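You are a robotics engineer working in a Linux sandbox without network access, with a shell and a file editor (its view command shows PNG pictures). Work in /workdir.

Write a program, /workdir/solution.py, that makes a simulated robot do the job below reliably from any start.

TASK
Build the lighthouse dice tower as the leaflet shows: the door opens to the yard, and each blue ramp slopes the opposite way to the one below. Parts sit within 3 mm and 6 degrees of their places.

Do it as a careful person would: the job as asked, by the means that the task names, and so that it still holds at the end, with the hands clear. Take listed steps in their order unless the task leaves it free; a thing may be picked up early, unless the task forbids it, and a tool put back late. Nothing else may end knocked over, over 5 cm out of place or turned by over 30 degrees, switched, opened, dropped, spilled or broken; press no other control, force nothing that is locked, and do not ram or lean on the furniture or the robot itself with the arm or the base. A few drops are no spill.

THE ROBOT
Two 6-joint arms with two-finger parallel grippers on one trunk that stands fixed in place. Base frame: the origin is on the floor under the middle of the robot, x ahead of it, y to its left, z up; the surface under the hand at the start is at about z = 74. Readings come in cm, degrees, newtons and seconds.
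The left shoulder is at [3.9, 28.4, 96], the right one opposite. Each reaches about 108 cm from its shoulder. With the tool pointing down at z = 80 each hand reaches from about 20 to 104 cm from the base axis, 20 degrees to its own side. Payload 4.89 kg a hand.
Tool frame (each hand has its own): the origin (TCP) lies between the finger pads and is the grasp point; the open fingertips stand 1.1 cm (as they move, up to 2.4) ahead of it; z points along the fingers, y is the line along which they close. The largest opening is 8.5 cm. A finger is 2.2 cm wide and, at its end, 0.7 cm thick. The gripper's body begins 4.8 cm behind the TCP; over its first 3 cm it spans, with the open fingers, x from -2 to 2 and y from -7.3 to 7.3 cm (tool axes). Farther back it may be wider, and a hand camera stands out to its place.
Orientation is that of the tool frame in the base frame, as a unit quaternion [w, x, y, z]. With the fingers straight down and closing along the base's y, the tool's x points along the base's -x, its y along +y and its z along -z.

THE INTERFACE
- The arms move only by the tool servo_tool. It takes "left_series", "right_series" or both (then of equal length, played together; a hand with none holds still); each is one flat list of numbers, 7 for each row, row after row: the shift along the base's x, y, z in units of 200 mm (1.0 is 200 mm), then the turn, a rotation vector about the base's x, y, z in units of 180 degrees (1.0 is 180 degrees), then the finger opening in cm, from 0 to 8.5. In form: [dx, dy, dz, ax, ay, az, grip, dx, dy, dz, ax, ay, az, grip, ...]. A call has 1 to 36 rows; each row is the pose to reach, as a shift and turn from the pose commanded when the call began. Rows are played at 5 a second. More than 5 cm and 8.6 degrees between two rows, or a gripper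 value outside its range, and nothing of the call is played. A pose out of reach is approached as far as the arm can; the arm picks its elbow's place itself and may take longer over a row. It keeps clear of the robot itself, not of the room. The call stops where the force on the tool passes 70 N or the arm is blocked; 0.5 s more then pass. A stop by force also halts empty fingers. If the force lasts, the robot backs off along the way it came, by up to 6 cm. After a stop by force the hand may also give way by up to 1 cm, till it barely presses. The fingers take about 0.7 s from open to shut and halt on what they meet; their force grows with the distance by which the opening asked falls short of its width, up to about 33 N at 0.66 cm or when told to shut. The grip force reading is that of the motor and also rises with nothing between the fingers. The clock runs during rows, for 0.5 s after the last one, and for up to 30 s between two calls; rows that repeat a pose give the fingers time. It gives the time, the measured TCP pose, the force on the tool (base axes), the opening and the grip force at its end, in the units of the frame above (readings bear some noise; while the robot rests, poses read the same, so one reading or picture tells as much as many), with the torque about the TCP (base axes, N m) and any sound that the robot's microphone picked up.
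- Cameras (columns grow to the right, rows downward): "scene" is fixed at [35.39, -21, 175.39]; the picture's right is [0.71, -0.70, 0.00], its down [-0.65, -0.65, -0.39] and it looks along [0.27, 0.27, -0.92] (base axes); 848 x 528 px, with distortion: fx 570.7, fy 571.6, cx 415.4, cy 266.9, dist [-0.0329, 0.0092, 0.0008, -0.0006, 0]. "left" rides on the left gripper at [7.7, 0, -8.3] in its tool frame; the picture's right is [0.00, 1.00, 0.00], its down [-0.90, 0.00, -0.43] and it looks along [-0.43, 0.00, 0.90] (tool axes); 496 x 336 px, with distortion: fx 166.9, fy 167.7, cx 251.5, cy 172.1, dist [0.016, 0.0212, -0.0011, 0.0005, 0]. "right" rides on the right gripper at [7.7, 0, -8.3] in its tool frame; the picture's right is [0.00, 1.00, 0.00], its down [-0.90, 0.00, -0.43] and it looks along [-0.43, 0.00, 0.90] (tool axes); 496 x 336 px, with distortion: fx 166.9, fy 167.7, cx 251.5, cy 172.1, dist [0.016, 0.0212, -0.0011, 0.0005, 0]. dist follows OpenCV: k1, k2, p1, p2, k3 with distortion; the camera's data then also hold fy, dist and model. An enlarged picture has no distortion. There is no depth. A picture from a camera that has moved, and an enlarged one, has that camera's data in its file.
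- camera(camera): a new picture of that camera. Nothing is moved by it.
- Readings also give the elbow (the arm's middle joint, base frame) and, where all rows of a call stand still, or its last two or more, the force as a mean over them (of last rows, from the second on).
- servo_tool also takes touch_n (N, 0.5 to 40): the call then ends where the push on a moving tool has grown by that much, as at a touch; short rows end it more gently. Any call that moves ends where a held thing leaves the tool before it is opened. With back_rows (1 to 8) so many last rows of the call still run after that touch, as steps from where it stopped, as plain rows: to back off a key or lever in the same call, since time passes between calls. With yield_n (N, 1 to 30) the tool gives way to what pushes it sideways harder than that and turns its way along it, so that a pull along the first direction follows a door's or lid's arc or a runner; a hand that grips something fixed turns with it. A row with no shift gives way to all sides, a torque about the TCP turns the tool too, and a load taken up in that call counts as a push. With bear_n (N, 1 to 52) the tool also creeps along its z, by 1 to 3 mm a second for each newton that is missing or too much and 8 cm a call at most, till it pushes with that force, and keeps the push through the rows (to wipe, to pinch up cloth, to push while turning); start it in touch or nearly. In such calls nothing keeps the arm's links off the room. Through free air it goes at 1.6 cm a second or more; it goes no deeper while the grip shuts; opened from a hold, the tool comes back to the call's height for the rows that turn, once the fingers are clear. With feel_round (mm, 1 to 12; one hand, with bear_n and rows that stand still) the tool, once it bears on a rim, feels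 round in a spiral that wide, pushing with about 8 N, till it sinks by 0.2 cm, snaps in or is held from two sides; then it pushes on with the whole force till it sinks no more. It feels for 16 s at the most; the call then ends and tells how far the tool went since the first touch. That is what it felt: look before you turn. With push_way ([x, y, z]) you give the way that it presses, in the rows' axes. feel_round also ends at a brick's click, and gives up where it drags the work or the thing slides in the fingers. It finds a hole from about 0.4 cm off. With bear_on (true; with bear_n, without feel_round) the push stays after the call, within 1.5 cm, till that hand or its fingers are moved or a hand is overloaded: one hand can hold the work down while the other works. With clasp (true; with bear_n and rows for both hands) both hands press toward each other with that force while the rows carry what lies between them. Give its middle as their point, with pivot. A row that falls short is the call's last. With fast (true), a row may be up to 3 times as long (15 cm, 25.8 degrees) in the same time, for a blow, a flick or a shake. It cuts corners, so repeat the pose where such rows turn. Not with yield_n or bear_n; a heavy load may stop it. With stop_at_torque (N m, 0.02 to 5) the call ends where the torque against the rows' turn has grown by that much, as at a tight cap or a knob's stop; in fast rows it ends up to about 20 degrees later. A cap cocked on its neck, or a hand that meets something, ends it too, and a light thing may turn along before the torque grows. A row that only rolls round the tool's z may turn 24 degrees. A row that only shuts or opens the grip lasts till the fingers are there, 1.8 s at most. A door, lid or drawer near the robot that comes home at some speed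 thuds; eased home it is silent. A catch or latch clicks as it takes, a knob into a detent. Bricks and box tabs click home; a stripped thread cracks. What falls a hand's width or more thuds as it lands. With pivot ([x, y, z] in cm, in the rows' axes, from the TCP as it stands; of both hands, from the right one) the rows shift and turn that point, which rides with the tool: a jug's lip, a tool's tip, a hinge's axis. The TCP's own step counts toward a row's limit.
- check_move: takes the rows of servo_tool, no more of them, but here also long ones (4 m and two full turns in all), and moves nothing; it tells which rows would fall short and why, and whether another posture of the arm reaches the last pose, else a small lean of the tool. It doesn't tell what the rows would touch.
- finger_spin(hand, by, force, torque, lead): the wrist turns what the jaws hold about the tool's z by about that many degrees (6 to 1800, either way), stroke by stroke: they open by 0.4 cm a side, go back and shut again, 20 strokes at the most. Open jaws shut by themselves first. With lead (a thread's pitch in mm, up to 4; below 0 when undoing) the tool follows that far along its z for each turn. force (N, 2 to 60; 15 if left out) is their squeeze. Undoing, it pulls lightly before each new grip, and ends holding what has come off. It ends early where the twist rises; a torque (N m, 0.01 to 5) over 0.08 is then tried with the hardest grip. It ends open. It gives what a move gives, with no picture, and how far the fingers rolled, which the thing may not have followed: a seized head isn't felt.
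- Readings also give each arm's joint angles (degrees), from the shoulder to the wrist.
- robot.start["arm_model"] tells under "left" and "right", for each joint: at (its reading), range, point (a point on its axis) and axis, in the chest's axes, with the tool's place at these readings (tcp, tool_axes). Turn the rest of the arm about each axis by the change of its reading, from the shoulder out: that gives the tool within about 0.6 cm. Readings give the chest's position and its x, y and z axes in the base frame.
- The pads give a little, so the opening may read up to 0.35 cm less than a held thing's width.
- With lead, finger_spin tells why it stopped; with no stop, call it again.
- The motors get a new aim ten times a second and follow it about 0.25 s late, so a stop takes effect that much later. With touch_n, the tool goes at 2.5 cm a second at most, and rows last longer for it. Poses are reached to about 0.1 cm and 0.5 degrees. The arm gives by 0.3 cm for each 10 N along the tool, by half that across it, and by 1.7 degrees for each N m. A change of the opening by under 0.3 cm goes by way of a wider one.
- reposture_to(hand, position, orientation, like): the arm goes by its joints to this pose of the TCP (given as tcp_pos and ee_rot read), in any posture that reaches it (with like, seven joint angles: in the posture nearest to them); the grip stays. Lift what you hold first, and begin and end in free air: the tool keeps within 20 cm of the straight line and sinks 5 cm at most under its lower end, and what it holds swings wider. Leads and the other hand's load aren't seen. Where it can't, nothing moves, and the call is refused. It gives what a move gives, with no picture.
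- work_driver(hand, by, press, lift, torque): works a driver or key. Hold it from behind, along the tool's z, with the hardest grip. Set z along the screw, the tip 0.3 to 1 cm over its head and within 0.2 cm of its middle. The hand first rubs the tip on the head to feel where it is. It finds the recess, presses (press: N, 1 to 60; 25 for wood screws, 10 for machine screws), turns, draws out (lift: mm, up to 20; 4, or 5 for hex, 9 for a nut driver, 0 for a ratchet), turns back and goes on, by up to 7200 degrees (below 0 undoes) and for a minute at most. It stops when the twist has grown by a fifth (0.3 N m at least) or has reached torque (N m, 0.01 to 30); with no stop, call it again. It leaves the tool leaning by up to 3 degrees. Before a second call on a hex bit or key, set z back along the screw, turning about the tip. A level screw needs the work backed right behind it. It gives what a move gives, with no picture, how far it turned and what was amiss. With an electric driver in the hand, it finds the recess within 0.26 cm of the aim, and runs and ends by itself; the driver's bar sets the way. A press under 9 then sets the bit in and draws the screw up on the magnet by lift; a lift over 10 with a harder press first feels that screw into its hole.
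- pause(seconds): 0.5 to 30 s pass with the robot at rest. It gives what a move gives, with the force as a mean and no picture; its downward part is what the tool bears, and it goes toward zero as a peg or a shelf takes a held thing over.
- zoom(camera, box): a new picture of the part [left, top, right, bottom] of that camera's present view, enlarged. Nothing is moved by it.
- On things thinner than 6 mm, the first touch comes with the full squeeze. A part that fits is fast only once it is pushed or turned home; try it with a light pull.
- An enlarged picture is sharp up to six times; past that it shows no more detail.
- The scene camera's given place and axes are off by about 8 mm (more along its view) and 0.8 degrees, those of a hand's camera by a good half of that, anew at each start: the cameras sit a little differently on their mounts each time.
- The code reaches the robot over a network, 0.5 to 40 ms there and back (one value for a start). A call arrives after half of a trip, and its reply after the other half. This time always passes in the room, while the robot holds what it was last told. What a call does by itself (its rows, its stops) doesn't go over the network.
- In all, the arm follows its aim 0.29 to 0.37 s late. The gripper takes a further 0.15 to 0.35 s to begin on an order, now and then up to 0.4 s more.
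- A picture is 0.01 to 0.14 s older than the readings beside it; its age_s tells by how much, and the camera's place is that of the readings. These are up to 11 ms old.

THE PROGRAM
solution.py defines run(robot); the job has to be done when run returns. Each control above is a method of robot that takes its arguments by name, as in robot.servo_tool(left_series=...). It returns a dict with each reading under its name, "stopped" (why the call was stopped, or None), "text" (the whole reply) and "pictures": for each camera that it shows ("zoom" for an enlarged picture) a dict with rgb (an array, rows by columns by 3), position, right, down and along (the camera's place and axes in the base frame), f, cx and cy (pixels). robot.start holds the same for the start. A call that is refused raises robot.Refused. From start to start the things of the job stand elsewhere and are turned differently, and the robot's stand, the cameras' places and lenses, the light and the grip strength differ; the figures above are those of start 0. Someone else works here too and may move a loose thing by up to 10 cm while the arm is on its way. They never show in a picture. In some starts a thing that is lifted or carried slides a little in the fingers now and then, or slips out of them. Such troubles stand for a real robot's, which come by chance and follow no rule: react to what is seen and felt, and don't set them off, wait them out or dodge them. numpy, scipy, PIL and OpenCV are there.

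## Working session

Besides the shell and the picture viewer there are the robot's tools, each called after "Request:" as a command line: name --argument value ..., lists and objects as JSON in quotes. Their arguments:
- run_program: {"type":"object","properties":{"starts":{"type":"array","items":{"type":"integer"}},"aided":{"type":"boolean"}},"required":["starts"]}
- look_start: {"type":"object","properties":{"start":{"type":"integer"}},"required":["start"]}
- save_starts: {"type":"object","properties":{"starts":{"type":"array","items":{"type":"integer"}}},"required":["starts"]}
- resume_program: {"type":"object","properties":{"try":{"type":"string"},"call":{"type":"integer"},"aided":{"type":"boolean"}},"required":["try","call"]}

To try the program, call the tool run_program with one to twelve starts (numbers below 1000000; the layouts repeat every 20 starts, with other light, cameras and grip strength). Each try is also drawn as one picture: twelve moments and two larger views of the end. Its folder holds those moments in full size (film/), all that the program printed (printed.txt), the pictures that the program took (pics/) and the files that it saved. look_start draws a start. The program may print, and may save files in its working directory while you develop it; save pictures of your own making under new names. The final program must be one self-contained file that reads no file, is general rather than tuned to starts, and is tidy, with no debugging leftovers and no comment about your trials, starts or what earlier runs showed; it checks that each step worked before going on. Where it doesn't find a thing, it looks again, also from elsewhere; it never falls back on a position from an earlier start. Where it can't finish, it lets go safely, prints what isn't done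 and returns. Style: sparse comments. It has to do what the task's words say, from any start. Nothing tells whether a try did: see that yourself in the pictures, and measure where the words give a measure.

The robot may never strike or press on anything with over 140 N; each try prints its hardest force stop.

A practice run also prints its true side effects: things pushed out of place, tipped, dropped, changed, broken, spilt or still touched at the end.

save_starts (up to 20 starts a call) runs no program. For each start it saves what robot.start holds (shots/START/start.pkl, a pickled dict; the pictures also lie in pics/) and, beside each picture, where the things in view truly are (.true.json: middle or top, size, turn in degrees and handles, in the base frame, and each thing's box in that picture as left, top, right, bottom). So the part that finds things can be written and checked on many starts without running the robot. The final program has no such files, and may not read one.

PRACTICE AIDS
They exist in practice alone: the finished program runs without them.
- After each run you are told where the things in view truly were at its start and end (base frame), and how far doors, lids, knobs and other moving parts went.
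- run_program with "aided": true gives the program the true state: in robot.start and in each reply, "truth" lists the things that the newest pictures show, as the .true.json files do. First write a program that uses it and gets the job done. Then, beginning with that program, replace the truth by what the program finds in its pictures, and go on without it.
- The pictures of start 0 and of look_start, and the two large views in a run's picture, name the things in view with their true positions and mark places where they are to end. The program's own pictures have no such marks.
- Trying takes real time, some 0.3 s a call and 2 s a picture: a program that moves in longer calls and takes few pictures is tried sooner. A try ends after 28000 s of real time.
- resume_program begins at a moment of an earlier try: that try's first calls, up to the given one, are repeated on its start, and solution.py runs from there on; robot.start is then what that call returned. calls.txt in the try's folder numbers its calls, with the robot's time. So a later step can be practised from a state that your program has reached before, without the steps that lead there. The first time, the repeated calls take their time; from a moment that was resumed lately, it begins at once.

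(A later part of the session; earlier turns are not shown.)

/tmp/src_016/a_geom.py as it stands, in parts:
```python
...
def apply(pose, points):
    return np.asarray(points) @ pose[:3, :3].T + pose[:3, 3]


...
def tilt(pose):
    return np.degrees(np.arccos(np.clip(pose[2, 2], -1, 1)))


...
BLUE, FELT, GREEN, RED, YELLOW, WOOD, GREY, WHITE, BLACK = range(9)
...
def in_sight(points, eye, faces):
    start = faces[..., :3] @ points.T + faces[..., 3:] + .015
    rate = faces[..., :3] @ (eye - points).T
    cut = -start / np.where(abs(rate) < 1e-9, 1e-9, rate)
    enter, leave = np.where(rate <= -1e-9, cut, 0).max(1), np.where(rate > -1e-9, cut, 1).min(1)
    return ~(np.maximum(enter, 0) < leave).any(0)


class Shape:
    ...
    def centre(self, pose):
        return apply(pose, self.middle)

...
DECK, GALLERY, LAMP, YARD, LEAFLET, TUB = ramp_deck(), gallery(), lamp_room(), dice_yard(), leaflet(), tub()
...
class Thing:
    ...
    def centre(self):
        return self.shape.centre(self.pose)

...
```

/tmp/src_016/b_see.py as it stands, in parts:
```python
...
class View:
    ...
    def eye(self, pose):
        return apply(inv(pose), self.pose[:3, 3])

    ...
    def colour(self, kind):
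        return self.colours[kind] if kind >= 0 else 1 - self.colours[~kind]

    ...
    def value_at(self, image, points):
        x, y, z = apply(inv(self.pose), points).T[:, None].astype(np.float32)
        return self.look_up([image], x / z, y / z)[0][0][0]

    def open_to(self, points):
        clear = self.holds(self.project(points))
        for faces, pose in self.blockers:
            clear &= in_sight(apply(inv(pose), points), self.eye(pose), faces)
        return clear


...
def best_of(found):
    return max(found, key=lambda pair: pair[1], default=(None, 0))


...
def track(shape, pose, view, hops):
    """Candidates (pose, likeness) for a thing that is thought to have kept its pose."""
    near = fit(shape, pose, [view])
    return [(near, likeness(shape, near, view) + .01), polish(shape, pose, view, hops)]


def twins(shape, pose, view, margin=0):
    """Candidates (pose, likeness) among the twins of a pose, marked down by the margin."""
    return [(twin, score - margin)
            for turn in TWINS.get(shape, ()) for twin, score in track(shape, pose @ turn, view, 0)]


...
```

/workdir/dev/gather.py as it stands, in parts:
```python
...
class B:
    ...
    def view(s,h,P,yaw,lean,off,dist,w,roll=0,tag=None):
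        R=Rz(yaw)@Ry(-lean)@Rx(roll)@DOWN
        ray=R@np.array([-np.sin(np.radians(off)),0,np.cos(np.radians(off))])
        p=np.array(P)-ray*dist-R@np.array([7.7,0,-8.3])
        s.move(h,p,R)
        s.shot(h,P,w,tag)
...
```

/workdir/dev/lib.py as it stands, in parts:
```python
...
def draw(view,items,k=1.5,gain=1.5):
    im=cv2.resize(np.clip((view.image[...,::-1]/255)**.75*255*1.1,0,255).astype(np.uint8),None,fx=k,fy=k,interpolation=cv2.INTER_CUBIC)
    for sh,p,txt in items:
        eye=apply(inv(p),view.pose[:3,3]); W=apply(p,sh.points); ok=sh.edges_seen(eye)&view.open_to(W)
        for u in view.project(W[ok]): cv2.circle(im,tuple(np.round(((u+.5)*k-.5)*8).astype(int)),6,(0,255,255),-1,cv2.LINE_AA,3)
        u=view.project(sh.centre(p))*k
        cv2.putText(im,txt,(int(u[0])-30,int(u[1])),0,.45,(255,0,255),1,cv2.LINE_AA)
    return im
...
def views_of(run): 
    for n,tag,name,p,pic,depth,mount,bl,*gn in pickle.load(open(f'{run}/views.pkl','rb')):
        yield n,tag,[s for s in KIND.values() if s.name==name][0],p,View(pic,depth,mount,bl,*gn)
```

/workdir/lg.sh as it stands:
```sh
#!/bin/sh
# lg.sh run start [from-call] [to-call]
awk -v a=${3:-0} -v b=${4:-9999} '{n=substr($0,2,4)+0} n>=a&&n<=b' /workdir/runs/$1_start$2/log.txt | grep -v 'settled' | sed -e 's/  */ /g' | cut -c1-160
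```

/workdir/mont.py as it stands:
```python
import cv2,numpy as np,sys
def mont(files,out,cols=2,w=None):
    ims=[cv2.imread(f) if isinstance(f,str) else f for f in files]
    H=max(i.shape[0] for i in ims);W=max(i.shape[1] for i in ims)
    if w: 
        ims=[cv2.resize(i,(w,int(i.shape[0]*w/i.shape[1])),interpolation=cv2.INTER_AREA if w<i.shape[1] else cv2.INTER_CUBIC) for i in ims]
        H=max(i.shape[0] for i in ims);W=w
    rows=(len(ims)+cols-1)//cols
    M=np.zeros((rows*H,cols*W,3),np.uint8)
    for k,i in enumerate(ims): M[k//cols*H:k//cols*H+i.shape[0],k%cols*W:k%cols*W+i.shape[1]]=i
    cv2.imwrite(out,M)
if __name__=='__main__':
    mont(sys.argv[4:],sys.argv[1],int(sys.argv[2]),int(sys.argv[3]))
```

```bash
cd /workdir && ./lg.sh 017 209 385 470 | cut -c1-140 | head -50; echo; ./lg.sh 017 211 328 402 | cut -c1-140 | head -30
```

```text
[386 874.0 299] inspect True [ 57.43 -15.96 74.79] yaw -41.7 tilt 0.4 like 0.83 
[392 885.2 300] inhand [-0.093, 0.065, 1.361] [ 0.08 0.06 -3.36] yaw 0.1 tilt 0.4 5.21 like 0.78 
[394 889.9 300] tower [57.03 7.56 89.43] yaw 89.7 tilt 0.0 moved [-0. -0.04 -0.05] like 0.76 
[395 889.9 301] inhand [-0.099, -0.009, 1.412] [ 0.09 -0.02 -3.41] yaw -90.0 tilt 0.6 5.21 like 0.75 
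[397 892.9 301] INJECT over white storey [56.77 7.43 93.75] yaw -90.2 tilt 0.2
[399 897.2 301] TROUBLE in play Trouble('the white storey slipped out')
[402 900.9 301] confirm True levels 6 [56.68 9.85 91.33] yaw -90.8 tilt 5.4 like 0.78 
[402 900.9 301] REVIEWED 6 [56.97 7.59 73.88] yaw -89.4 tilt 0.0
[402 900.9 304] CHOSE white storey [56.68 9.85 91.33] yaw 89.2 tilt 5.4 right 5.2 0 7 False
[405 911.2 305] inspect True [56.66 9.85 91.41] yaw 89.2 tilt 5.5 like 0.79 
[411 922.0 305] inhand [0.019, -0.064, 1.405] [ 0. -0.07 -3.41] yaw -0.0 tilt 0.6 5.21 like 0.74 
[413 927.0 306] TROUBLE in sight_tower Trouble('the top of the tower is not where it was')
[416 937.5 307] touch at [41.94 9.96 77.37] short 0.96 [0.3, -0.1, 0.7]
[418 941.4 307] SET DOWN [41.97 9.9 73.96] yaw -45.0 tilt 0.3
[421 948.3 310] locate check_top white storey [56.15 10.27 90.44] yaw -1.7 tilt 22.5 like 0.37 
[421 948.3 310] confirm False levels 6 [57.03 7.56 90.73] yaw -90.3 tilt 0.0 like 0.09 
[425 954.5 313] wayup True ramp deck [56.9 9.92 89.56] yaw 90.8 tilt 6.8 [0.58] like 0.73 
[425 954.5 313] confirm True levels 5 [56.9 9.92 89.56] yaw 90.8 tilt 6.8 like 0.73 
[425 954.5 313] REVIEWED 5 [56.97 7.59 73.88] yaw -89.4 tilt 0.0
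[425 954.5 315] CHOSE ramp deck [56.9 9.92 89.56] yaw 90.8 tilt 6.8 right 5.8 0 7 False
[428 965.4 316] inspect True [56.86 9.94 89.62] yaw 90.6 tilt 6.5 like 0.81 
[434 976.3 317] inhand [0.007, -0.05, 0.622] [-0.02 -0.04 -2.27] yaw -0.0 tilt 0.6 5.81 like 0.70 
[436 979.0 317] TROUBLE in sight_tower Trouble('the top of the tower is not where it was')
[439 989.2 318] touch at [35.82 21.97 76.24] short 1.28 [-0.2, -0.3, -0.5]
[441 993.1 318] SET DOWN [35.85 21.92 73.97] yaw 45.0 tilt 0.5
[444 1001.0 321] locate check_top white storey [55.77 10.19 88.47] yaw -86.9 tilt 21.2 like 0.35 
[444 1001.0 321] confirm False levels 6 [56.91 7.54 90.78] yaw -90.1 tilt 0.0 like 0.09 
[446 1004.2 327] locate check_top ramp deck [54.62 8.79 89.3 ] yaw -86.8 tilt 17.7 like 0.45 
[446 1004.2 327] confirm False levels 5 [56.91 7.54 89.48] yaw 89.9 tilt 0.0 like 0.11 
[448 1011.8 329] locate check_top red storey [56.94 9.46 86.07] yaw 0.5 tilt 7.1 like 0.77 
[448 1011.8 329] confirm True levels 4 [56.94 9.46 86.07] yaw 0.5 tilt 7.1 like 0.77 
[448 1011.8 329] REVIEWED 4 [56.97 7.59 73.88] yaw -89.4 tilt 0.0
[448 1011.8 332] CHOSE red storey [56.94 9.46 86.07] yaw 90.5 tilt 7.1 right 5.2 0 6 False
[451 1023.1 332] inspect True [56.93 9.5 86.11] yaw 90.6 tilt 6.7 like 0.69 
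[457 1033.6 333] inhand [0.058, -0.081, 1.422] [-0.04 -0.07 -3.42] yaw -0.4 tilt 0.7 5.2 like 0.77 
[459 1038.6 333] TROUBLE in sight_tower Trouble('the top of the tower is not where it was')
[462 1050.0 334] touch at [ 38.1 -27.85 77.36] short 1.1 [1.2, -0.4, 1.2]
[464 1053.9 334] SET DOWN [ 38.01 -27.95 73.94] yaw -90.1 tilt 0.3
[467 1059.5 336] locate check_top white storey [55.23 11.09 93.7 ] yaw -80.3 tilt 103.3 like 0.39 
[467 1059.5 336] confirm False levels 6 [56.92 7.63 90.72] yaw -90.2 tilt 0.0 like 0.06 
[469 1062.5 342] locate check_top ramp deck [56.33 9.38 86.76] yaw -88.8 tilt 5.6 like 0.65 
[469 1062.5 342] confirm False levels 5 [56.92 7.63 89.42] yaw 89.8 tilt 0.0 like 0.09 

[328 515.5 96] INJECT tumble ramp deck [ 91.09 -18.72 84.99] yaw 111.4 tilt 49.6
[329 517.6 96] SOUND heard: thud
[330 520.1 96] TROUBLE in play Trouble('the ramp deck slipped out')
[334 529.7 103] locate check_top ramp deck [65.47 12.38 93.17] yaw 178.8 tilt 163.9 like 0.49 
[334 529.7 103] confirm False levels 5 [66.71 12.55 89.48] yaw 88.7 tilt 0.0 like 0.18 
[336 537.9 103] confirm True levels 5 [66.72 12.54 85.92] yaw -91.5 tilt 0.3 like 0.76 
[341 553.3 118] locate track_down ramp deck [ 97.1 -13.35 74.8 ] yaw 143.8 tilt 21.7 like 0.48 
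[343 564.3 131] locate track_down ramp deck [ 96.3 -13.08 76.67] yaw 143.9 tilt 158.1 like 0.46 
[345 579.4 142] locate track_down ramp deck [ 79.82 -31.74 73.62] yaw -76.0 tilt 77.0 like 0.52 
[345 579.4 142] around [ 89.6 -19.39 75.93] None
[365 642.3 197] locate track_down ramp deck [ 76.72 -31.7 74.09] yaw 17.3 tilt 74.6 like 0.50 
[367 654.8 208] locate track_down ramp deck [57.41 -9.1 76.54] yaw -98.5 tilt 74.8 like 0.32 
[370 674.0 219] locate track_down ramp deck [59.98 6.6 75.21] yaw -179.1 tilt 97.1 like 0.40 
[372 685.9 230] locate track_down ramp deck [59.98 1.24 76.82] yaw 28.6 tilt 82.8 like 0.43 
[372 685.9 230] REVIEWED 5 [66.77 12.56 73.89] yaw -90.1 tilt 0.0
[372 685.9 230] TROUBLE in advance Trouble('the ramp deck is not in sight')
[374 701.1 236] locate check_top ramp deck [65.46 12.46 93.13] yaw 178.7 tilt 163.9 like 0.49 
[374 701.1 236] confirm False levels 5 [66.72 12.54 89.48] yaw 88.5 tilt 0.0 like 0.18 
[376 708.6 237] confirm True levels 5 [66.73 12.53 85.91] yaw -91.4 tilt 0.4 like 0.76 
[396 759.4 280] locate track_down ramp deck [64.98 19.55 76.54] yaw 22.3 tilt 82.0 like 0.45 
[399 776.1 291] locate track_down ramp deck [ 97.07 -15.25 72.64] yaw 47.6 tilt 46.7 like 0.35 
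[402 794.4 302] locate track_down ramp deck [63.75 -4.24 77.36] yaw -11.1 tilt 73.7 like 0.47 
[402 794.4 302] REVIEWED 5 [66.77 12.56 73.89] yaw -90.1 tilt 0.0
[402 794.4 302] TROUBLE in advance Trouble('the ramp deck is not in sight')
```

```bash
cd /workdir && ls runs/017_start202/o3[01]*; cat dev/lib.py; python3 mont.py /tmp/m.png 3 520 runs/017_start202/o309_inspect.jpg runs/017_start202/o311_wayup.jpg runs/017_start202/o315_wayup.jpg runs/017_start205/o091_inspect.jpg runs/017_start205/o094_inspect.jpg runs/017_start211/o341_locate.jpg; ./lg.sh 017 202 0 60 | grep -E 'stock|wayup'; grep -n wayup runs/017_start202/log.txt | head -8 | cut -c1-170
```

```text
runs/017_start202/o301_hand.jpg
runs/017_start202/o306_confirm.jpg
runs/017_start202/o309_inspect.jpg
runs/017_start202/o311_wayup.jpg
runs/017_start202/o313_inspect.jpg
runs/017_start202/o315_wayup.jpg
runs/017_start202/o317_inspect.jpg
runs/017_start202/o319_wayup.jpg
import sys,glob,pickle,time,os
import numpy as np,cv2
sys.path.insert(0,'/workdir')
from mont import mont
src=''.join(open(f).read() for f in sorted(glob.glob('/workdir/src/[a-y]_*.py')))
exec(compile(src,'sol','exec'),globals())
KIND={'green door storey':DOOR_STOREY,'white storey':WHITE_STOREY,'red storey':RED_STOREY,'ramp deck':DECK,'black gallery':GALLERY,'yellow lamp room':LAMP,'dice yard':YARD}
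def draw(view,items,k=1.5,gain=1.5):
    im=cv2.resize(np.clip((view.image[...,::-1]/255)**.75*255*1.1,0,255).astype(np.uint8),None,fx=k,fy=k,interpolation=cv2.INTER_CUBIC)
    for sh,p,txt in items:
        eye=apply(inv(p),view.pose[:3,3]); W=apply(p,sh.points); ok=sh.edges_seen(eye)&view.open_to(W)
        for u in view.project(W[ok]): cv2.circle(im,tuple(np.round(((u+.5)*k-.5)*8).astype(int)),6,(0,255,255),-1,cv2.LINE_AA,3)
        u=view.project(sh.centre(p))*k
        cv2.putText(im,txt,(int(u[0])-30,int(u[1])),0,.45,(255,0,255),1,cv2.LINE_AA)
    return im
def data(s): return pickle.load(open(f'/workdir/runs/009_start{s}/data.pkl','rb'))
STARTS=[100,102,103,109,110,111,114,119,124,137]
import json
from PIL import Image
def picture(path):
    p=json.load(open(path[:-4]+'.json')); p['rgb']=np.array(Image.open(path).convert('RGB')); return p
def parts_of(shape,pose,view):
    _,_,o,w=match_edges(shape,pose,view,.1)
    e=(w*np.exp(-(o/max(1,.06*view.scale))**2)).sum()/(15+len(w))
    spots=apply(pose,shape.spots); seen=view.open_to(spots)&in_sight(shape.spots,apply(inv(pose),view.pose[:3,3]),shape.faces)
    return round(float(e),2),{int(k):round(float(view.value_at(view.colour(k),spots[seen&(shape.colours==k)]).mean()),2) for k in np.unique(shape.colours[seen])}
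def views_of(run): 
    for n,tag,name,p,pic,depth,mount,bl,*gn in pickle.load(open(f'{run}/views.pkl','rb')):
        yield n,tag,[s for s in KIND.values() if s.name==name][0],p,View(pic,depth,mount,bl,*gn)
[ 43 62.1 34] stock red storey [62.59 30.02 74.8 ] yaw 11.9 tilt 0.6
[ 43 62.1 34] stock white storey [50.4 25.72 74.78] yaw -0.3 tilt 0.6
[ 43 62.1 34] stock ramp deck [51.19 41.23 74.48] yaw 66.6 tilt 1.3
[ 43 62.1 34] stock green door storey [53.5 -7.55 74.68] yaw -104.9 tilt 0.9
[ 43 62.1 34] stock ramp deck [43.23 2. 73.97] yaw 108.4 tilt 0.4
[ 43 62.1 34] stock white storey [ 54.78 -17.91 74.86] yaw -5.6 tilt 0.8
[ 43 62.1 34] stock black gallery [68.42 5.86 73.96] yaw 2.6 tilt 0.0
[ 43 62.1 34] stock ramp deck [ 46.37 -24.01 74.52] yaw -165.0 tilt 12.2
[ 43 62.1 34] stock lamp room [ 84.02 -23.83 73.98] yaw 9.2 tilt 1.0
[ 46 91.6 36] wayup True green door storey [53.52 -7.71 74.78] yaw -105.3 tilt 0.2 [0.75, 0.85, 0.67, 0.78, 0.67, 0.77, 0.65] like 0.85 
12:[ 46   91.6    36]  wayup True green door storey [53.52 -7.71 74.78] yaw -105.3 tilt 0.2 [0.75, 0.85, 0.67, 0.78, 0.67, 0.77, 0.65] like 0.85 
28:[ 95  194.3    63]  wayup True green door storey [43.19 10.48 78.87] yaw -72.8 tilt 179.6 [0.6, 0.69, 0.64, 0.79, 0.63, 0.79, 0.73] like 0.88 
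39:[124  286.7    94]  wayup True green door storey [33.96 -4.   73.92] yaw 178.1 tilt 0.1 [0.77, 0.7, 0.76, 0.67, 0.73, 0.64, 0.72] like 0.82 
51:[149  333.5   105]  wayup True green door storey [56.8  12.61 75.29] yaw -90.2 tilt 0.1 [0.78, 0.81, 0.66, 0.73, 0.67, 0.73, 0.64] like 0.82 
54:[154  347.1   108]  wayup True ramp deck [ 46.08 -24.08  76.15] yaw -164.7 tilt 168.3 [0.71] like 0.73 
97:[248  504.3   145]  wayup True ramp deck [52.73 30.58 74.79] yaw 20.1 tilt 0.2 [0.75] like 0.83 
134:[311  637.4   183]  wayup True ramp deck [ 46.1  -24.06  76.16] yaw -164.7 tilt 168.3 [0.74] like 0.75 
137:[315  660.8   198]  wayup True ramp deck [ 46.1  -24.06  76.17] yaw -164.7 tilt 168.3 [0.72] like 0.73 
```

View /tmp/m.png

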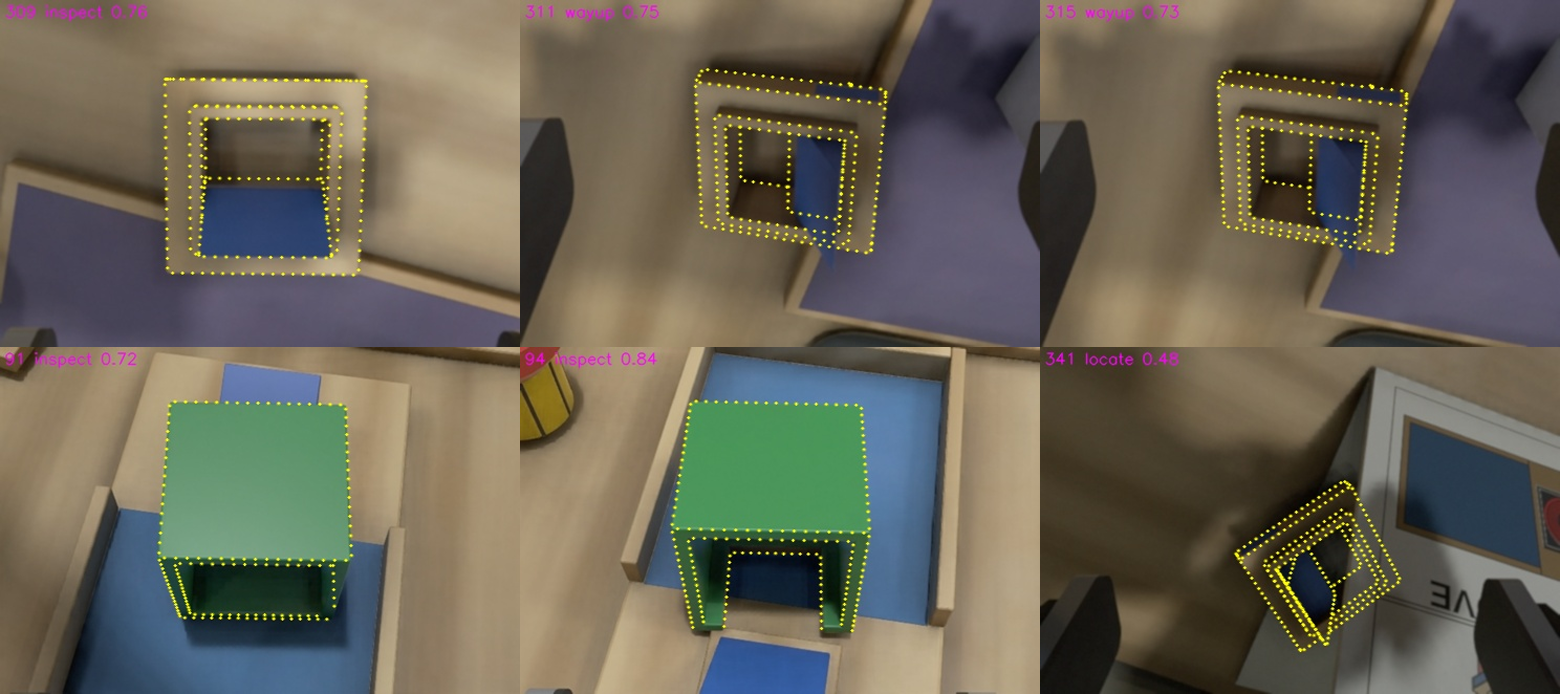

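```bash
cd /workdir/dev && cat > t30.py <<'E'
from lib import *
import re
ims=[];seen=[]
def tipblue(pose,view):
    pts=np.array([(x,y,z) for x,z in ((-1.7,3.0),(-1.7,2.6),(-1.5,2.6),(-1.7,2.2),(-1.3,2.2)) for y in (-1.79,1.79)])
    ok=in_sight(pts,view.eye(pose),DECK.faces)&view.open_to(apply(pose,pts))
    return np.r_[view.value_at(view.colour(BLUE),apply(pose,pts))[ok],0].sum()/5, ok.sum()
for run in sorted(glob.glob('/workdir/runs/01[5-7]_start*')):
    if not os.path.exists(run+'/views.pkl'): continue
    for n,tag,sh,p,v in views_of(run):
        if tag!='wayup' or sh is not DECK: continue
        key=(run,tuple(np.round(sh.centre(p)[:2]/2)))
        if key in seen: continue
        seen.append(key)
        a=best_of(track(sh,p,v,0)); b=best_of(twins(sh,p,v))
        up,dn=(a,b) if tilt(a[0])<90 else (b,a)
        txt=f"{run[-12:].replace('_start',' ')}@{n} up {up[1]:.2f} t{tilt(up[0]):.0f} dn {dn[1]:.2f} t{tilt(dn[0]):.0f} tip {tipblue(up[0],v)[0]:.2f}"
        print(txt,flush=True)
        im=draw(v,[],1); im=cv2.resize(im,(390,260)); cv2.putText(im,txt,(2,12),0,.42,(0,255,255),1,cv2.LINE_AA); cv2.imwrite(f'/tmp/w{len(ims):02d}.png',im); ims.append(f'/tmp/w{len(ims):02d}.png')
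os.system('cd /workdir; python3 mont.py /tmp/m.png 5 390 '+' '.join(ims[:30]))
E
export OMP_NUM_THREADS=1 OPENBLAS_NUM_THREADS=1; time python3 t30.py
```

```text
015 201@121 up 0.80 t0 dn 0.73 t180 tip 0.99
015 201@124 up 0.81 t0 dn 0.72 t180 tip 1.00
015 203@180 up 0.81 t1 dn 0.72 t179 tip 0.90
015 203@182 up 0.85 t0 dn 0.76 t180 tip 0.48
015 203@184 up 0.77 t1 dn 0.70 t179 tip 0.69
015 203@274 up 0.74 t21 dn 0.81 t159 tip 1.00
015 203@368 up 0.81 t1 dn 0.74 t179 tip 0.77
015 208@167 up 0.82 t1 dn 0.73 t179 tip 0.24
015 208@169 up 0.77 t1 dn 0.70 t179 tip 0.93
015 208@171 up 0.80 t0 dn 0.74 t180 tip 0.26
015 208@193 up 0.67 t21 dn 0.75 t159 tip 1.00
015 208@325 up 0.79 t0 dn 0.71 t180 tip 0.93
015 208@560 up 0.57 t54 dn 0.60 t126 tip 0.97
015 210@90 up 0.80 t1 dn 0.72 t179 tip 0.43
015 210@93 up 0.76 t1 dn 0.68 t180 tip 0.89
015 210@96 up 0.77 t0 dn 0.68 t180 tip 0.95
015 210@120 up 0.85 t0 dn 0.76 t179 tip 0.44
015 210@193 up 0.73 t5 dn 0.64 t175 tip 0.88
015 210@316 up 0.80 t0 dn 0.72 t180 tip 0.93
015 213@272 up 0.86 t0 dn 0.77 t180 tip 0.72
015 213@275 up 0.79 t0 dn 0.71 t180 tip 0.76
015 213@277 up 0.80 t1 dn 0.70 t179 tip 0.86
015 213@336 up 0.80 t1 dn 0.72 t179 tip 0.83
015 213@423 up 0.84 t0 dn 0.76 t180 tip 0.67
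015 219@150 up 0.80 t0 dn 0.71 t179 tip 0.76
015 219@153 up 0.75 t13 dn 0.53 t167 tip 0.98
015 219@155 up 0.84 t0 dn 0.76 t180 tip 0.26
015 219@275 up 0.83 t0 dn 0.75 t180 tip 0.19
015 219@296 up 0.81 t0 dn 0.73 t179 tip 0.50
015 219@358 up 0.11 t25 dn 0.16 t135 tip 0.00
015 219@569 up 0.19 t3 dn 0.21 t156 tip 0.02
016 201@209 up 0.74 t25 dn 0.70 t155 tip 1.00
016 201@319 up 0.80 t4 dn 0.71 t176 tip 0.93
016 201@417 up 0.69 t21 dn 0.80 t159 tip 1.00
016 201@435 up 0.81 t0 dn 0.74 t179 tip 0.67
016 204@165 up 0.69 t20 dn 0.57 t160 tip 1.00
016 204@192 up 0.81 t0 dn 0.72 t180 tip 0.97
016 204@280 up 0.80 t0 dn 0.71 t180 tip 0.83
016 204@374 up 0.75 t0 dn 0.70 t179 tip 0.95
016 206@155 up 0.71 t11 dn 0.70 t169 tip 1.00
016 206@185 up 0.81 t1 dn 0.72 t179 tip 0.38
016 206@254 up 0.81 t0 dn 0.71 t180 tip 0.96
016 206@362 up 0.72 t1 dn 0.67 t179 tip 0.96
016 208@163 up 0.07 t2 dn 0.10 t152 tip 0.00
016 208@169 up 0.80 t0 dn 0.70 t180 tip 0.90
016 208@260 up 0.76 t0 dn 0.68 t179 tip 0.94
016 208@346 up 0.67 t21 dn 0.79 t159 tip 1.00
016 208@361 up 0.68 t21 dn 0.78 t159 tip 1.00
016 208@381 up 0.76 t1 dn 0.69 t179 tip 0.97
016 217@384 up 0.83 t0 dn 0.75 t180 tip 0.97
016 217@452 up 0.69 t21 dn 0.76 t159 tip 1.00
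016 217@520 up 0.60 t21 dn 0.67 t159 tip 1.00
016 217@541 up 0.79 t1 dn 0.71 t179 tip 0.67
016 219@194 up 0.74 t13 dn 0.57 t168 tip 0.96
016 219@321 up 0.84 t0 dn 0.75 t180 tip 0.58
016 219@430 up 0.69 t21 dn 0.78 t159 tip 1.00
016 219@449 up 0.81 t0 dn 0.74 t180 tip 0.77
017 202@154 up 0.72 t12 dn 0.74 t168 tip 0.98
017 202@248 up 0.84 t0 dn 0.76 t180 tip 0.82
017 207@168 up 0.79 t14 dn 0.68 t166 tip 0.57
017 207@337 up 0.82 t0 dn 0.75 t180 tip 0.83
017 209@285 up 0.81 t0 dn 0.74 t180 tip 0.94
017 209@359 up 0.78 t1 dn 0.69 t179 tip 0.89
017 209@425 up 0.74 t7 dn 0.70 t173 tip 0.99
017 209@475 up 0.81 t1 dn 0.73 t179 tip 0.81
017 209@534 up 0.77 t0 dn 0.68 t180 tip 0.89
017 209@537 up 0.59 t7 dn 0.74 t173 tip 0.41
017 209@554 up 0.78 t0 dn 0.71 t180 tip 0.95
017 209@570 up 0.77 t1 dn 0.69 t179 tip 0.93
017 214@212 up 0.68 t8 dn 0.81 t171 tip 0.98
017 214@308 up 0.69 t21 dn 0.79 t159 tip 1.00
017 214@324 up 0.73 t21 dn 0.82 t159 tip 1.00
017 214@342 up 0.80 t1 dn 0.71 t179 tip 0.83
017 214@364 up 0.77 t0 dn 0.69 t179 tip 0.91
017 217@181 up 0.80 t5 dn 0.70 t176 tip 0.98
017 217@255 up 0.80 t0 dn 0.72 t180 tip 0.91
017 218@157 up 0.80 t1 dn 0.72 t179 tip 0.99
017 218@272 up 0.83 t0 dn 0.75 t180 tip 0.84
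017 218@367 up 0.78 t0 dn 0.71 t180 tip 0.96
real	1m17.628s
user	1m11.280s
sys	0m3.442s
```

View /tmp/m.png

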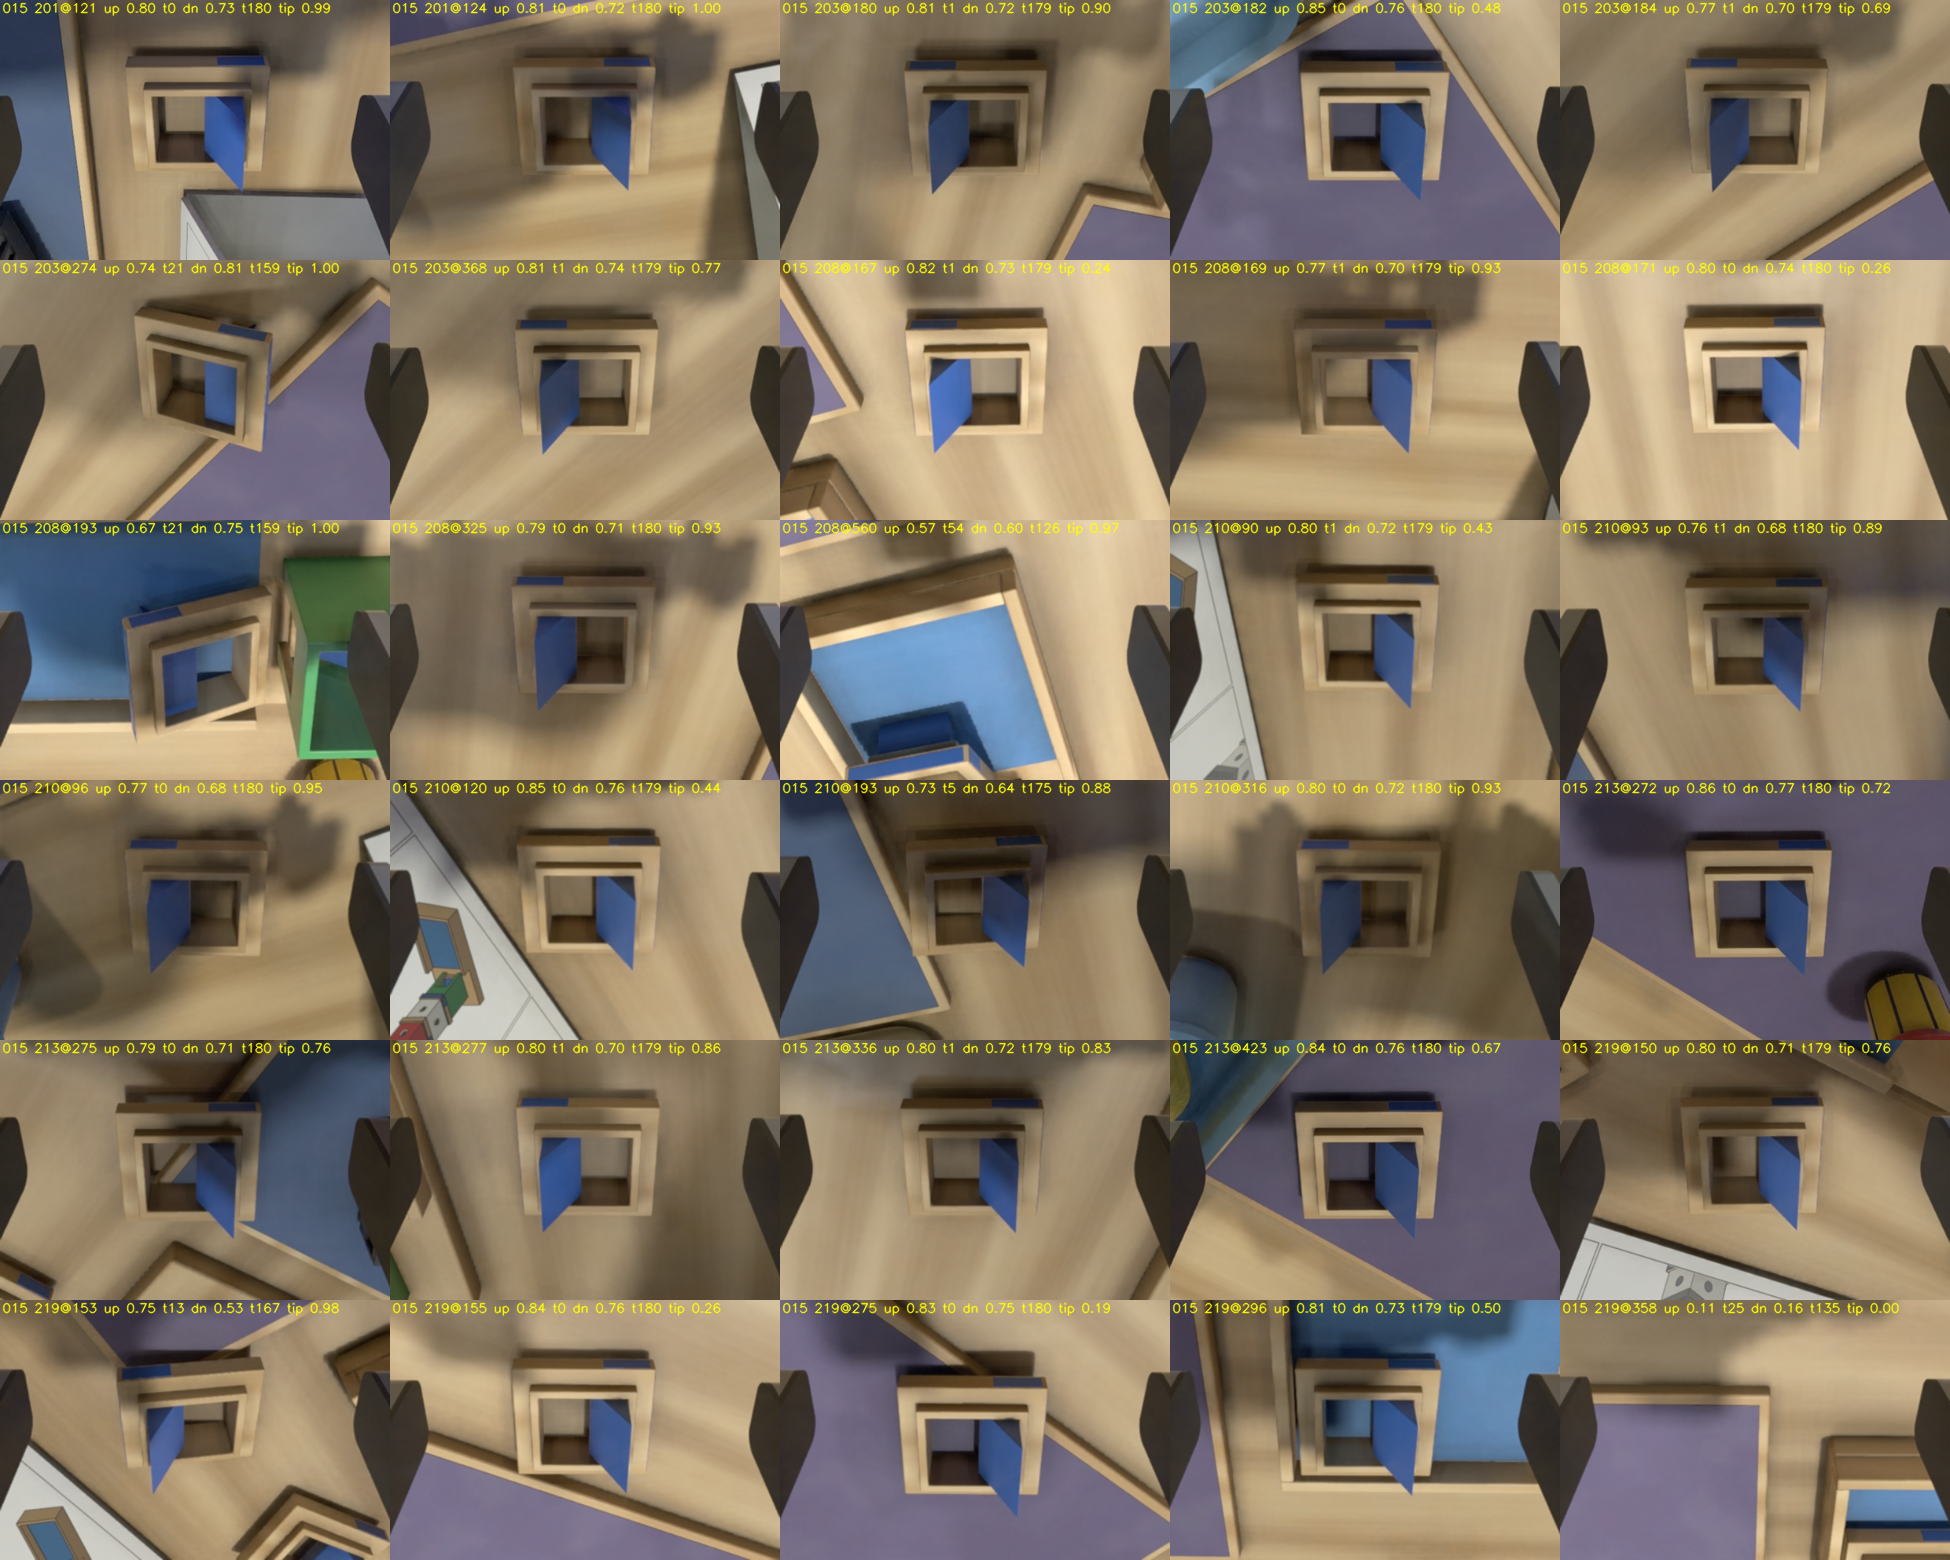

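```bash
cd /workdir/dev && python3 - <<'E'
s=open('t30.py').read()
i=s.index('def tipblue'); j=s.index('for run in')
s=s[:i]+'''def tipblue(pose,view):
    far=-1.5*np.sign(view.eye(pose)[1])
    pts=[(-1.6,far,z) for z in (2.4,2.6,2.8)]
    return view.value_at(view.colour(BLUE),apply(pose,pts)).mean(),0
'''+s[j:]
open('t30.py','w').write(s)
E
export OMP_NUM_THREADS=1 OPENBLAS_NUM_THREADS=1; python3 t30.py | awk '{d=$7-$4; if (d>-0.045 || $10<0.7) print $0, d}'; cd ..; ./lg.sh 017 209 520 620 | cut -c1-140 | head -48
```

```text
015 203@274 up 0.74 t21 dn 0.81 t159 tip 0.00 0.07
015 208@193 up 0.67 t21 dn 0.75 t159 tip 0.00 0.08
015 208@560 up 0.57 t54 dn 0.60 t126 tip 1.00 0.03
015 219@358 up 0.11 t25 dn 0.16 t135 tip 0.00 0.05
015 219@569 up 0.19 t3 dn 0.21 t156 tip 0.00 0.02
016 201@209 up 0.74 t25 dn 0.70 t155 tip 0.97 -0.04
016 201@417 up 0.69 t21 dn 0.80 t159 tip 0.00 0.11
016 206@155 up 0.71 t11 dn 0.70 t169 tip 1.00 -0.01
016 208@163 up 0.07 t2 dn 0.10 t152 tip 0.00 0.03
016 208@346 up 0.67 t21 dn 0.79 t159 tip 0.05 0.12
016 208@361 up 0.68 t21 dn 0.78 t159 tip 0.00 0.1
016 217@452 up 0.69 t21 dn 0.76 t159 tip 0.00 0.07
016 217@520 up 0.60 t21 dn 0.67 t159 tip 0.00 0.07
016 219@430 up 0.69 t21 dn 0.78 t159 tip 0.00 0.09
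017 202@154 up 0.72 t12 dn 0.74 t168 tip 1.00 0.02
017 209@425 up 0.74 t7 dn 0.70 t173 tip 1.00 -0.04
017 209@537 up 0.59 t7 dn 0.74 t173 tip 0.00 0.15
017 214@212 up 0.68 t8 dn 0.81 t171 tip 0.00 0.13
017 214@308 up 0.69 t21 dn 0.79 t159 tip 0.00 0.1
017 214@324 up 0.73 t21 dn 0.82 t159 tip 0.00 0.09
[521 1182.1 377] locate check_top white storey [58.69 7.07 93.51] yaw 142.5 tilt 82.1 like 0.32 
[521 1182.1 377] confirm False levels 6 [56.9 7.57 90.76] yaw -89.9 tilt 0.0 like 0.07 
[523 1184.7 383] locate check_top ramp deck [53.94 8.78 92.27] yaw 88.9 tilt 168.3 like 0.44 
[523 1184.7 383] confirm False levels 5 [56.9 7.57 89.46] yaw 90.1 tilt 0.0 like 0.07 
[525 1191.6 383] locate check_top red storey [55.55 9.3 85.02] yaw -89.3 tilt 9.5 like 0.21 
[525 1191.6 383] confirm False levels 4 [56.9 7.57 85.96] yaw -89.9 tilt 0.0 like 0.05 
[527 1193.5 390] locate check_top ramp deck [56.03 8.99 85.05] yaw 90.7 tilt 159.3 like 0.48 
[527 1193.5 390] confirm False levels 3 [56.9 7.57 84.66] yaw -89.9 tilt 0.0 like 0.14 
[529 1201.0 393] locate check_top white storey [55.8 7.16 78.92] yaw -90.6 tilt 10.5 like 0.35 
[529 1201.0 393] confirm False levels 2 [56.9 7.57 81.16] yaw -89.9 tilt 0.0 like 0.11 
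[531 1205.0 394] confirm True levels 1 [57.01 8.64 80.02] yaw 90.3 tilt 6.6 like 0.77 
[531 1205.0 394] REVIEWED 1 [56.97 7.59 73.88] yaw -89.4 tilt 0.0
[534 1212.3 396] wayup True ramp deck [ 42.05 -10. 73.92] yaw -134.5 tilt 0.3 [0.67] like 0.76 
[537 1220.7 398] wayup True ramp deck [56.96 8.81 81.88] yaw 0.4 tilt 172.9 [0.58] like 0.73 
[537 1220.7 422] CHOSE ramp deck [ 42.05 -10. 73.92] yaw -134.5 tilt 0.3 right 5.8 0 20 [44. 34. 73.94] yaw -135.0 tilt 0.0
[540 1253.0 423] inspect True [42.03 -9.97 73.93] yaw -134.4 tilt 0.6 like 0.77 
[546 1263.8 423] inhand [0.007, 0.012, 0.461] [-0. 0.01 -2.11] yaw -179.7 tilt 0.3 5.8 like 0.72 
[549 1273.9 424] touch at [44.03 34.23 76.06] short 1.41 [0.3, 0.8, 0.4]
[551 1278.0 424] SET DOWN [44.01 34.24 73.95] yaw -135.1 tilt 0.1
[554 1285.4 426] wayup True ramp deck [44.11 34.07 73.86] yaw -135.3 tilt 0.2 [0.7] like 0.77 
[554 1285.4 453] CHOSE ramp deck [35.98 21.84 73.76] yaw 45.2 tilt 0.9 right 5.8 0 20 [ 44. -10. 73.94] yaw 45.0 tilt 0.0
[557 1321.5 454] inspect True [35.9 21.99 73.97] yaw 45.1 tilt 0.7 like 0.80 
[563 1332.3 455] inhand [-0.034, 0.044, 0.539] [ 0.02 0.04 -2.19] yaw 0.1 tilt 0.6 5.8 like 0.71 
[566 1341.4 455] touch at [43.93 -9.95 76.19] short 1.29 [-0.1, -0.3, 1.0]
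[568 1345.3 455] SET DOWN [43.93 -9.89 74. ] yaw 45.0 tilt 0.2
[570 1348.9 457] wayup True ramp deck [44.05 -9.96 73.85] yaw 45.0 tilt 0.6 [0.68] like 0.76 
[570 1348.9 489] CHOSE ramp deck [44.05 -9.96 73.85] yaw 45.0 tilt 0.6 right 5.8 0 20 [36. 22. 73.94] yaw 45.0 tilt 0.0
[572 1382.3 490] inspect True [43.99 -9.93 73.91] yaw 45.0 tilt 0.9 like 0.75 
[578 1393.7 491] inhand [-0.054, 0.01, 0.46] [ 0.03 -0.01 -2.11] yaw 0.3 tilt 1.0 5.8 like 0.74 
[581 1403.1 491] touch at [35.91 21.92 76.05] short 1.17 [0.3, -0.2, 0.7]
[583 1407.0 491] SET DOWN [35.94 21.97 73.94] yaw 44.8 tilt 0.1
[586 1414.5 493] wayup True ramp deck [36.1 21.83 73.76] yaw 44.8 tilt 1.0 [0.7] like 0.78 
[586 1414.5 516] CHOSE ramp deck [36.1 21.83 73.76] yaw 44.8 tilt 1.0 right 5.8 0 20 [ 44. -10. 73.94] yaw 45.0 tilt 0.0
[589 1446.8 517] inspect True [35.97 21.94 73.99] yaw 44.7 tilt 0.7 like 0.81 
[595 1457.4 518] inhand [-0.12, -0.024, 0.456] [ 0.12 -0.05 -2.11] yaw -0.2 tilt 0.9 5.78 like 0.76 
[598 1466.4 518] touch at [ 44.02 -10.21 76.09] short 1.21 [0.3, -0.4, 0.2]
[600 1470.3 518] SET DOWN [ 44.13 -10.14 73.98] yaw 44.7 tilt 0.2
[602 1473.8 519] wayup True ramp deck [ 44.2 -10.19 73.87] yaw 44.9 tilt 0.6 [0.69] like 0.78 
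[602 1473.8 535] CHOSE ramp deck [ 44.2 -10.19 73.87] yaw 44.9 tilt 0.6 right 5.8 0 20 [36. 22. 73.94] yaw 45.0 tilt 0.0
[604 1494.9 536] inspect True [ 44.11 -10.15 73.91] yaw 44.8 tilt 0.6 like 0.76 
[610 1505.1 536] inhand [0.007, -0.012, 0.475] [-0.03 -0.03 -2.13] yaw -0.1 tilt 0.9 5.8 like 0.74 
[613 1514.0 536] touch at [35.99 22.02 76.12] short 1.41 [-0.3, -0.7, 0.7]
[615 1518.1 536] SET DOWN [35.99 22.01 73.99] yaw 44.9 tilt 0.1
[618 1525.5 538] wayup True ramp deck [36.1 21.88 73.78] yaw 45.2 tilt 1.0 [0.71] like 0.79 
[618 1525.5 563] CHOSE ramp deck [36.1 21.88 73.78] yaw 45.2 tilt 1.0 right 5.8 0 20 [ 44. -10. 73.94] yaw 45.0 tilt 0.0
```

```bash
cd /workdir && python3 mont.py /tmp/m.png 3 520 runs/017_start209/o531_confirm.jpg runs/017_start209/o537_wayup.jpg runs/017_start209/o402_confirm.jpg
```

```text
(no output)
```

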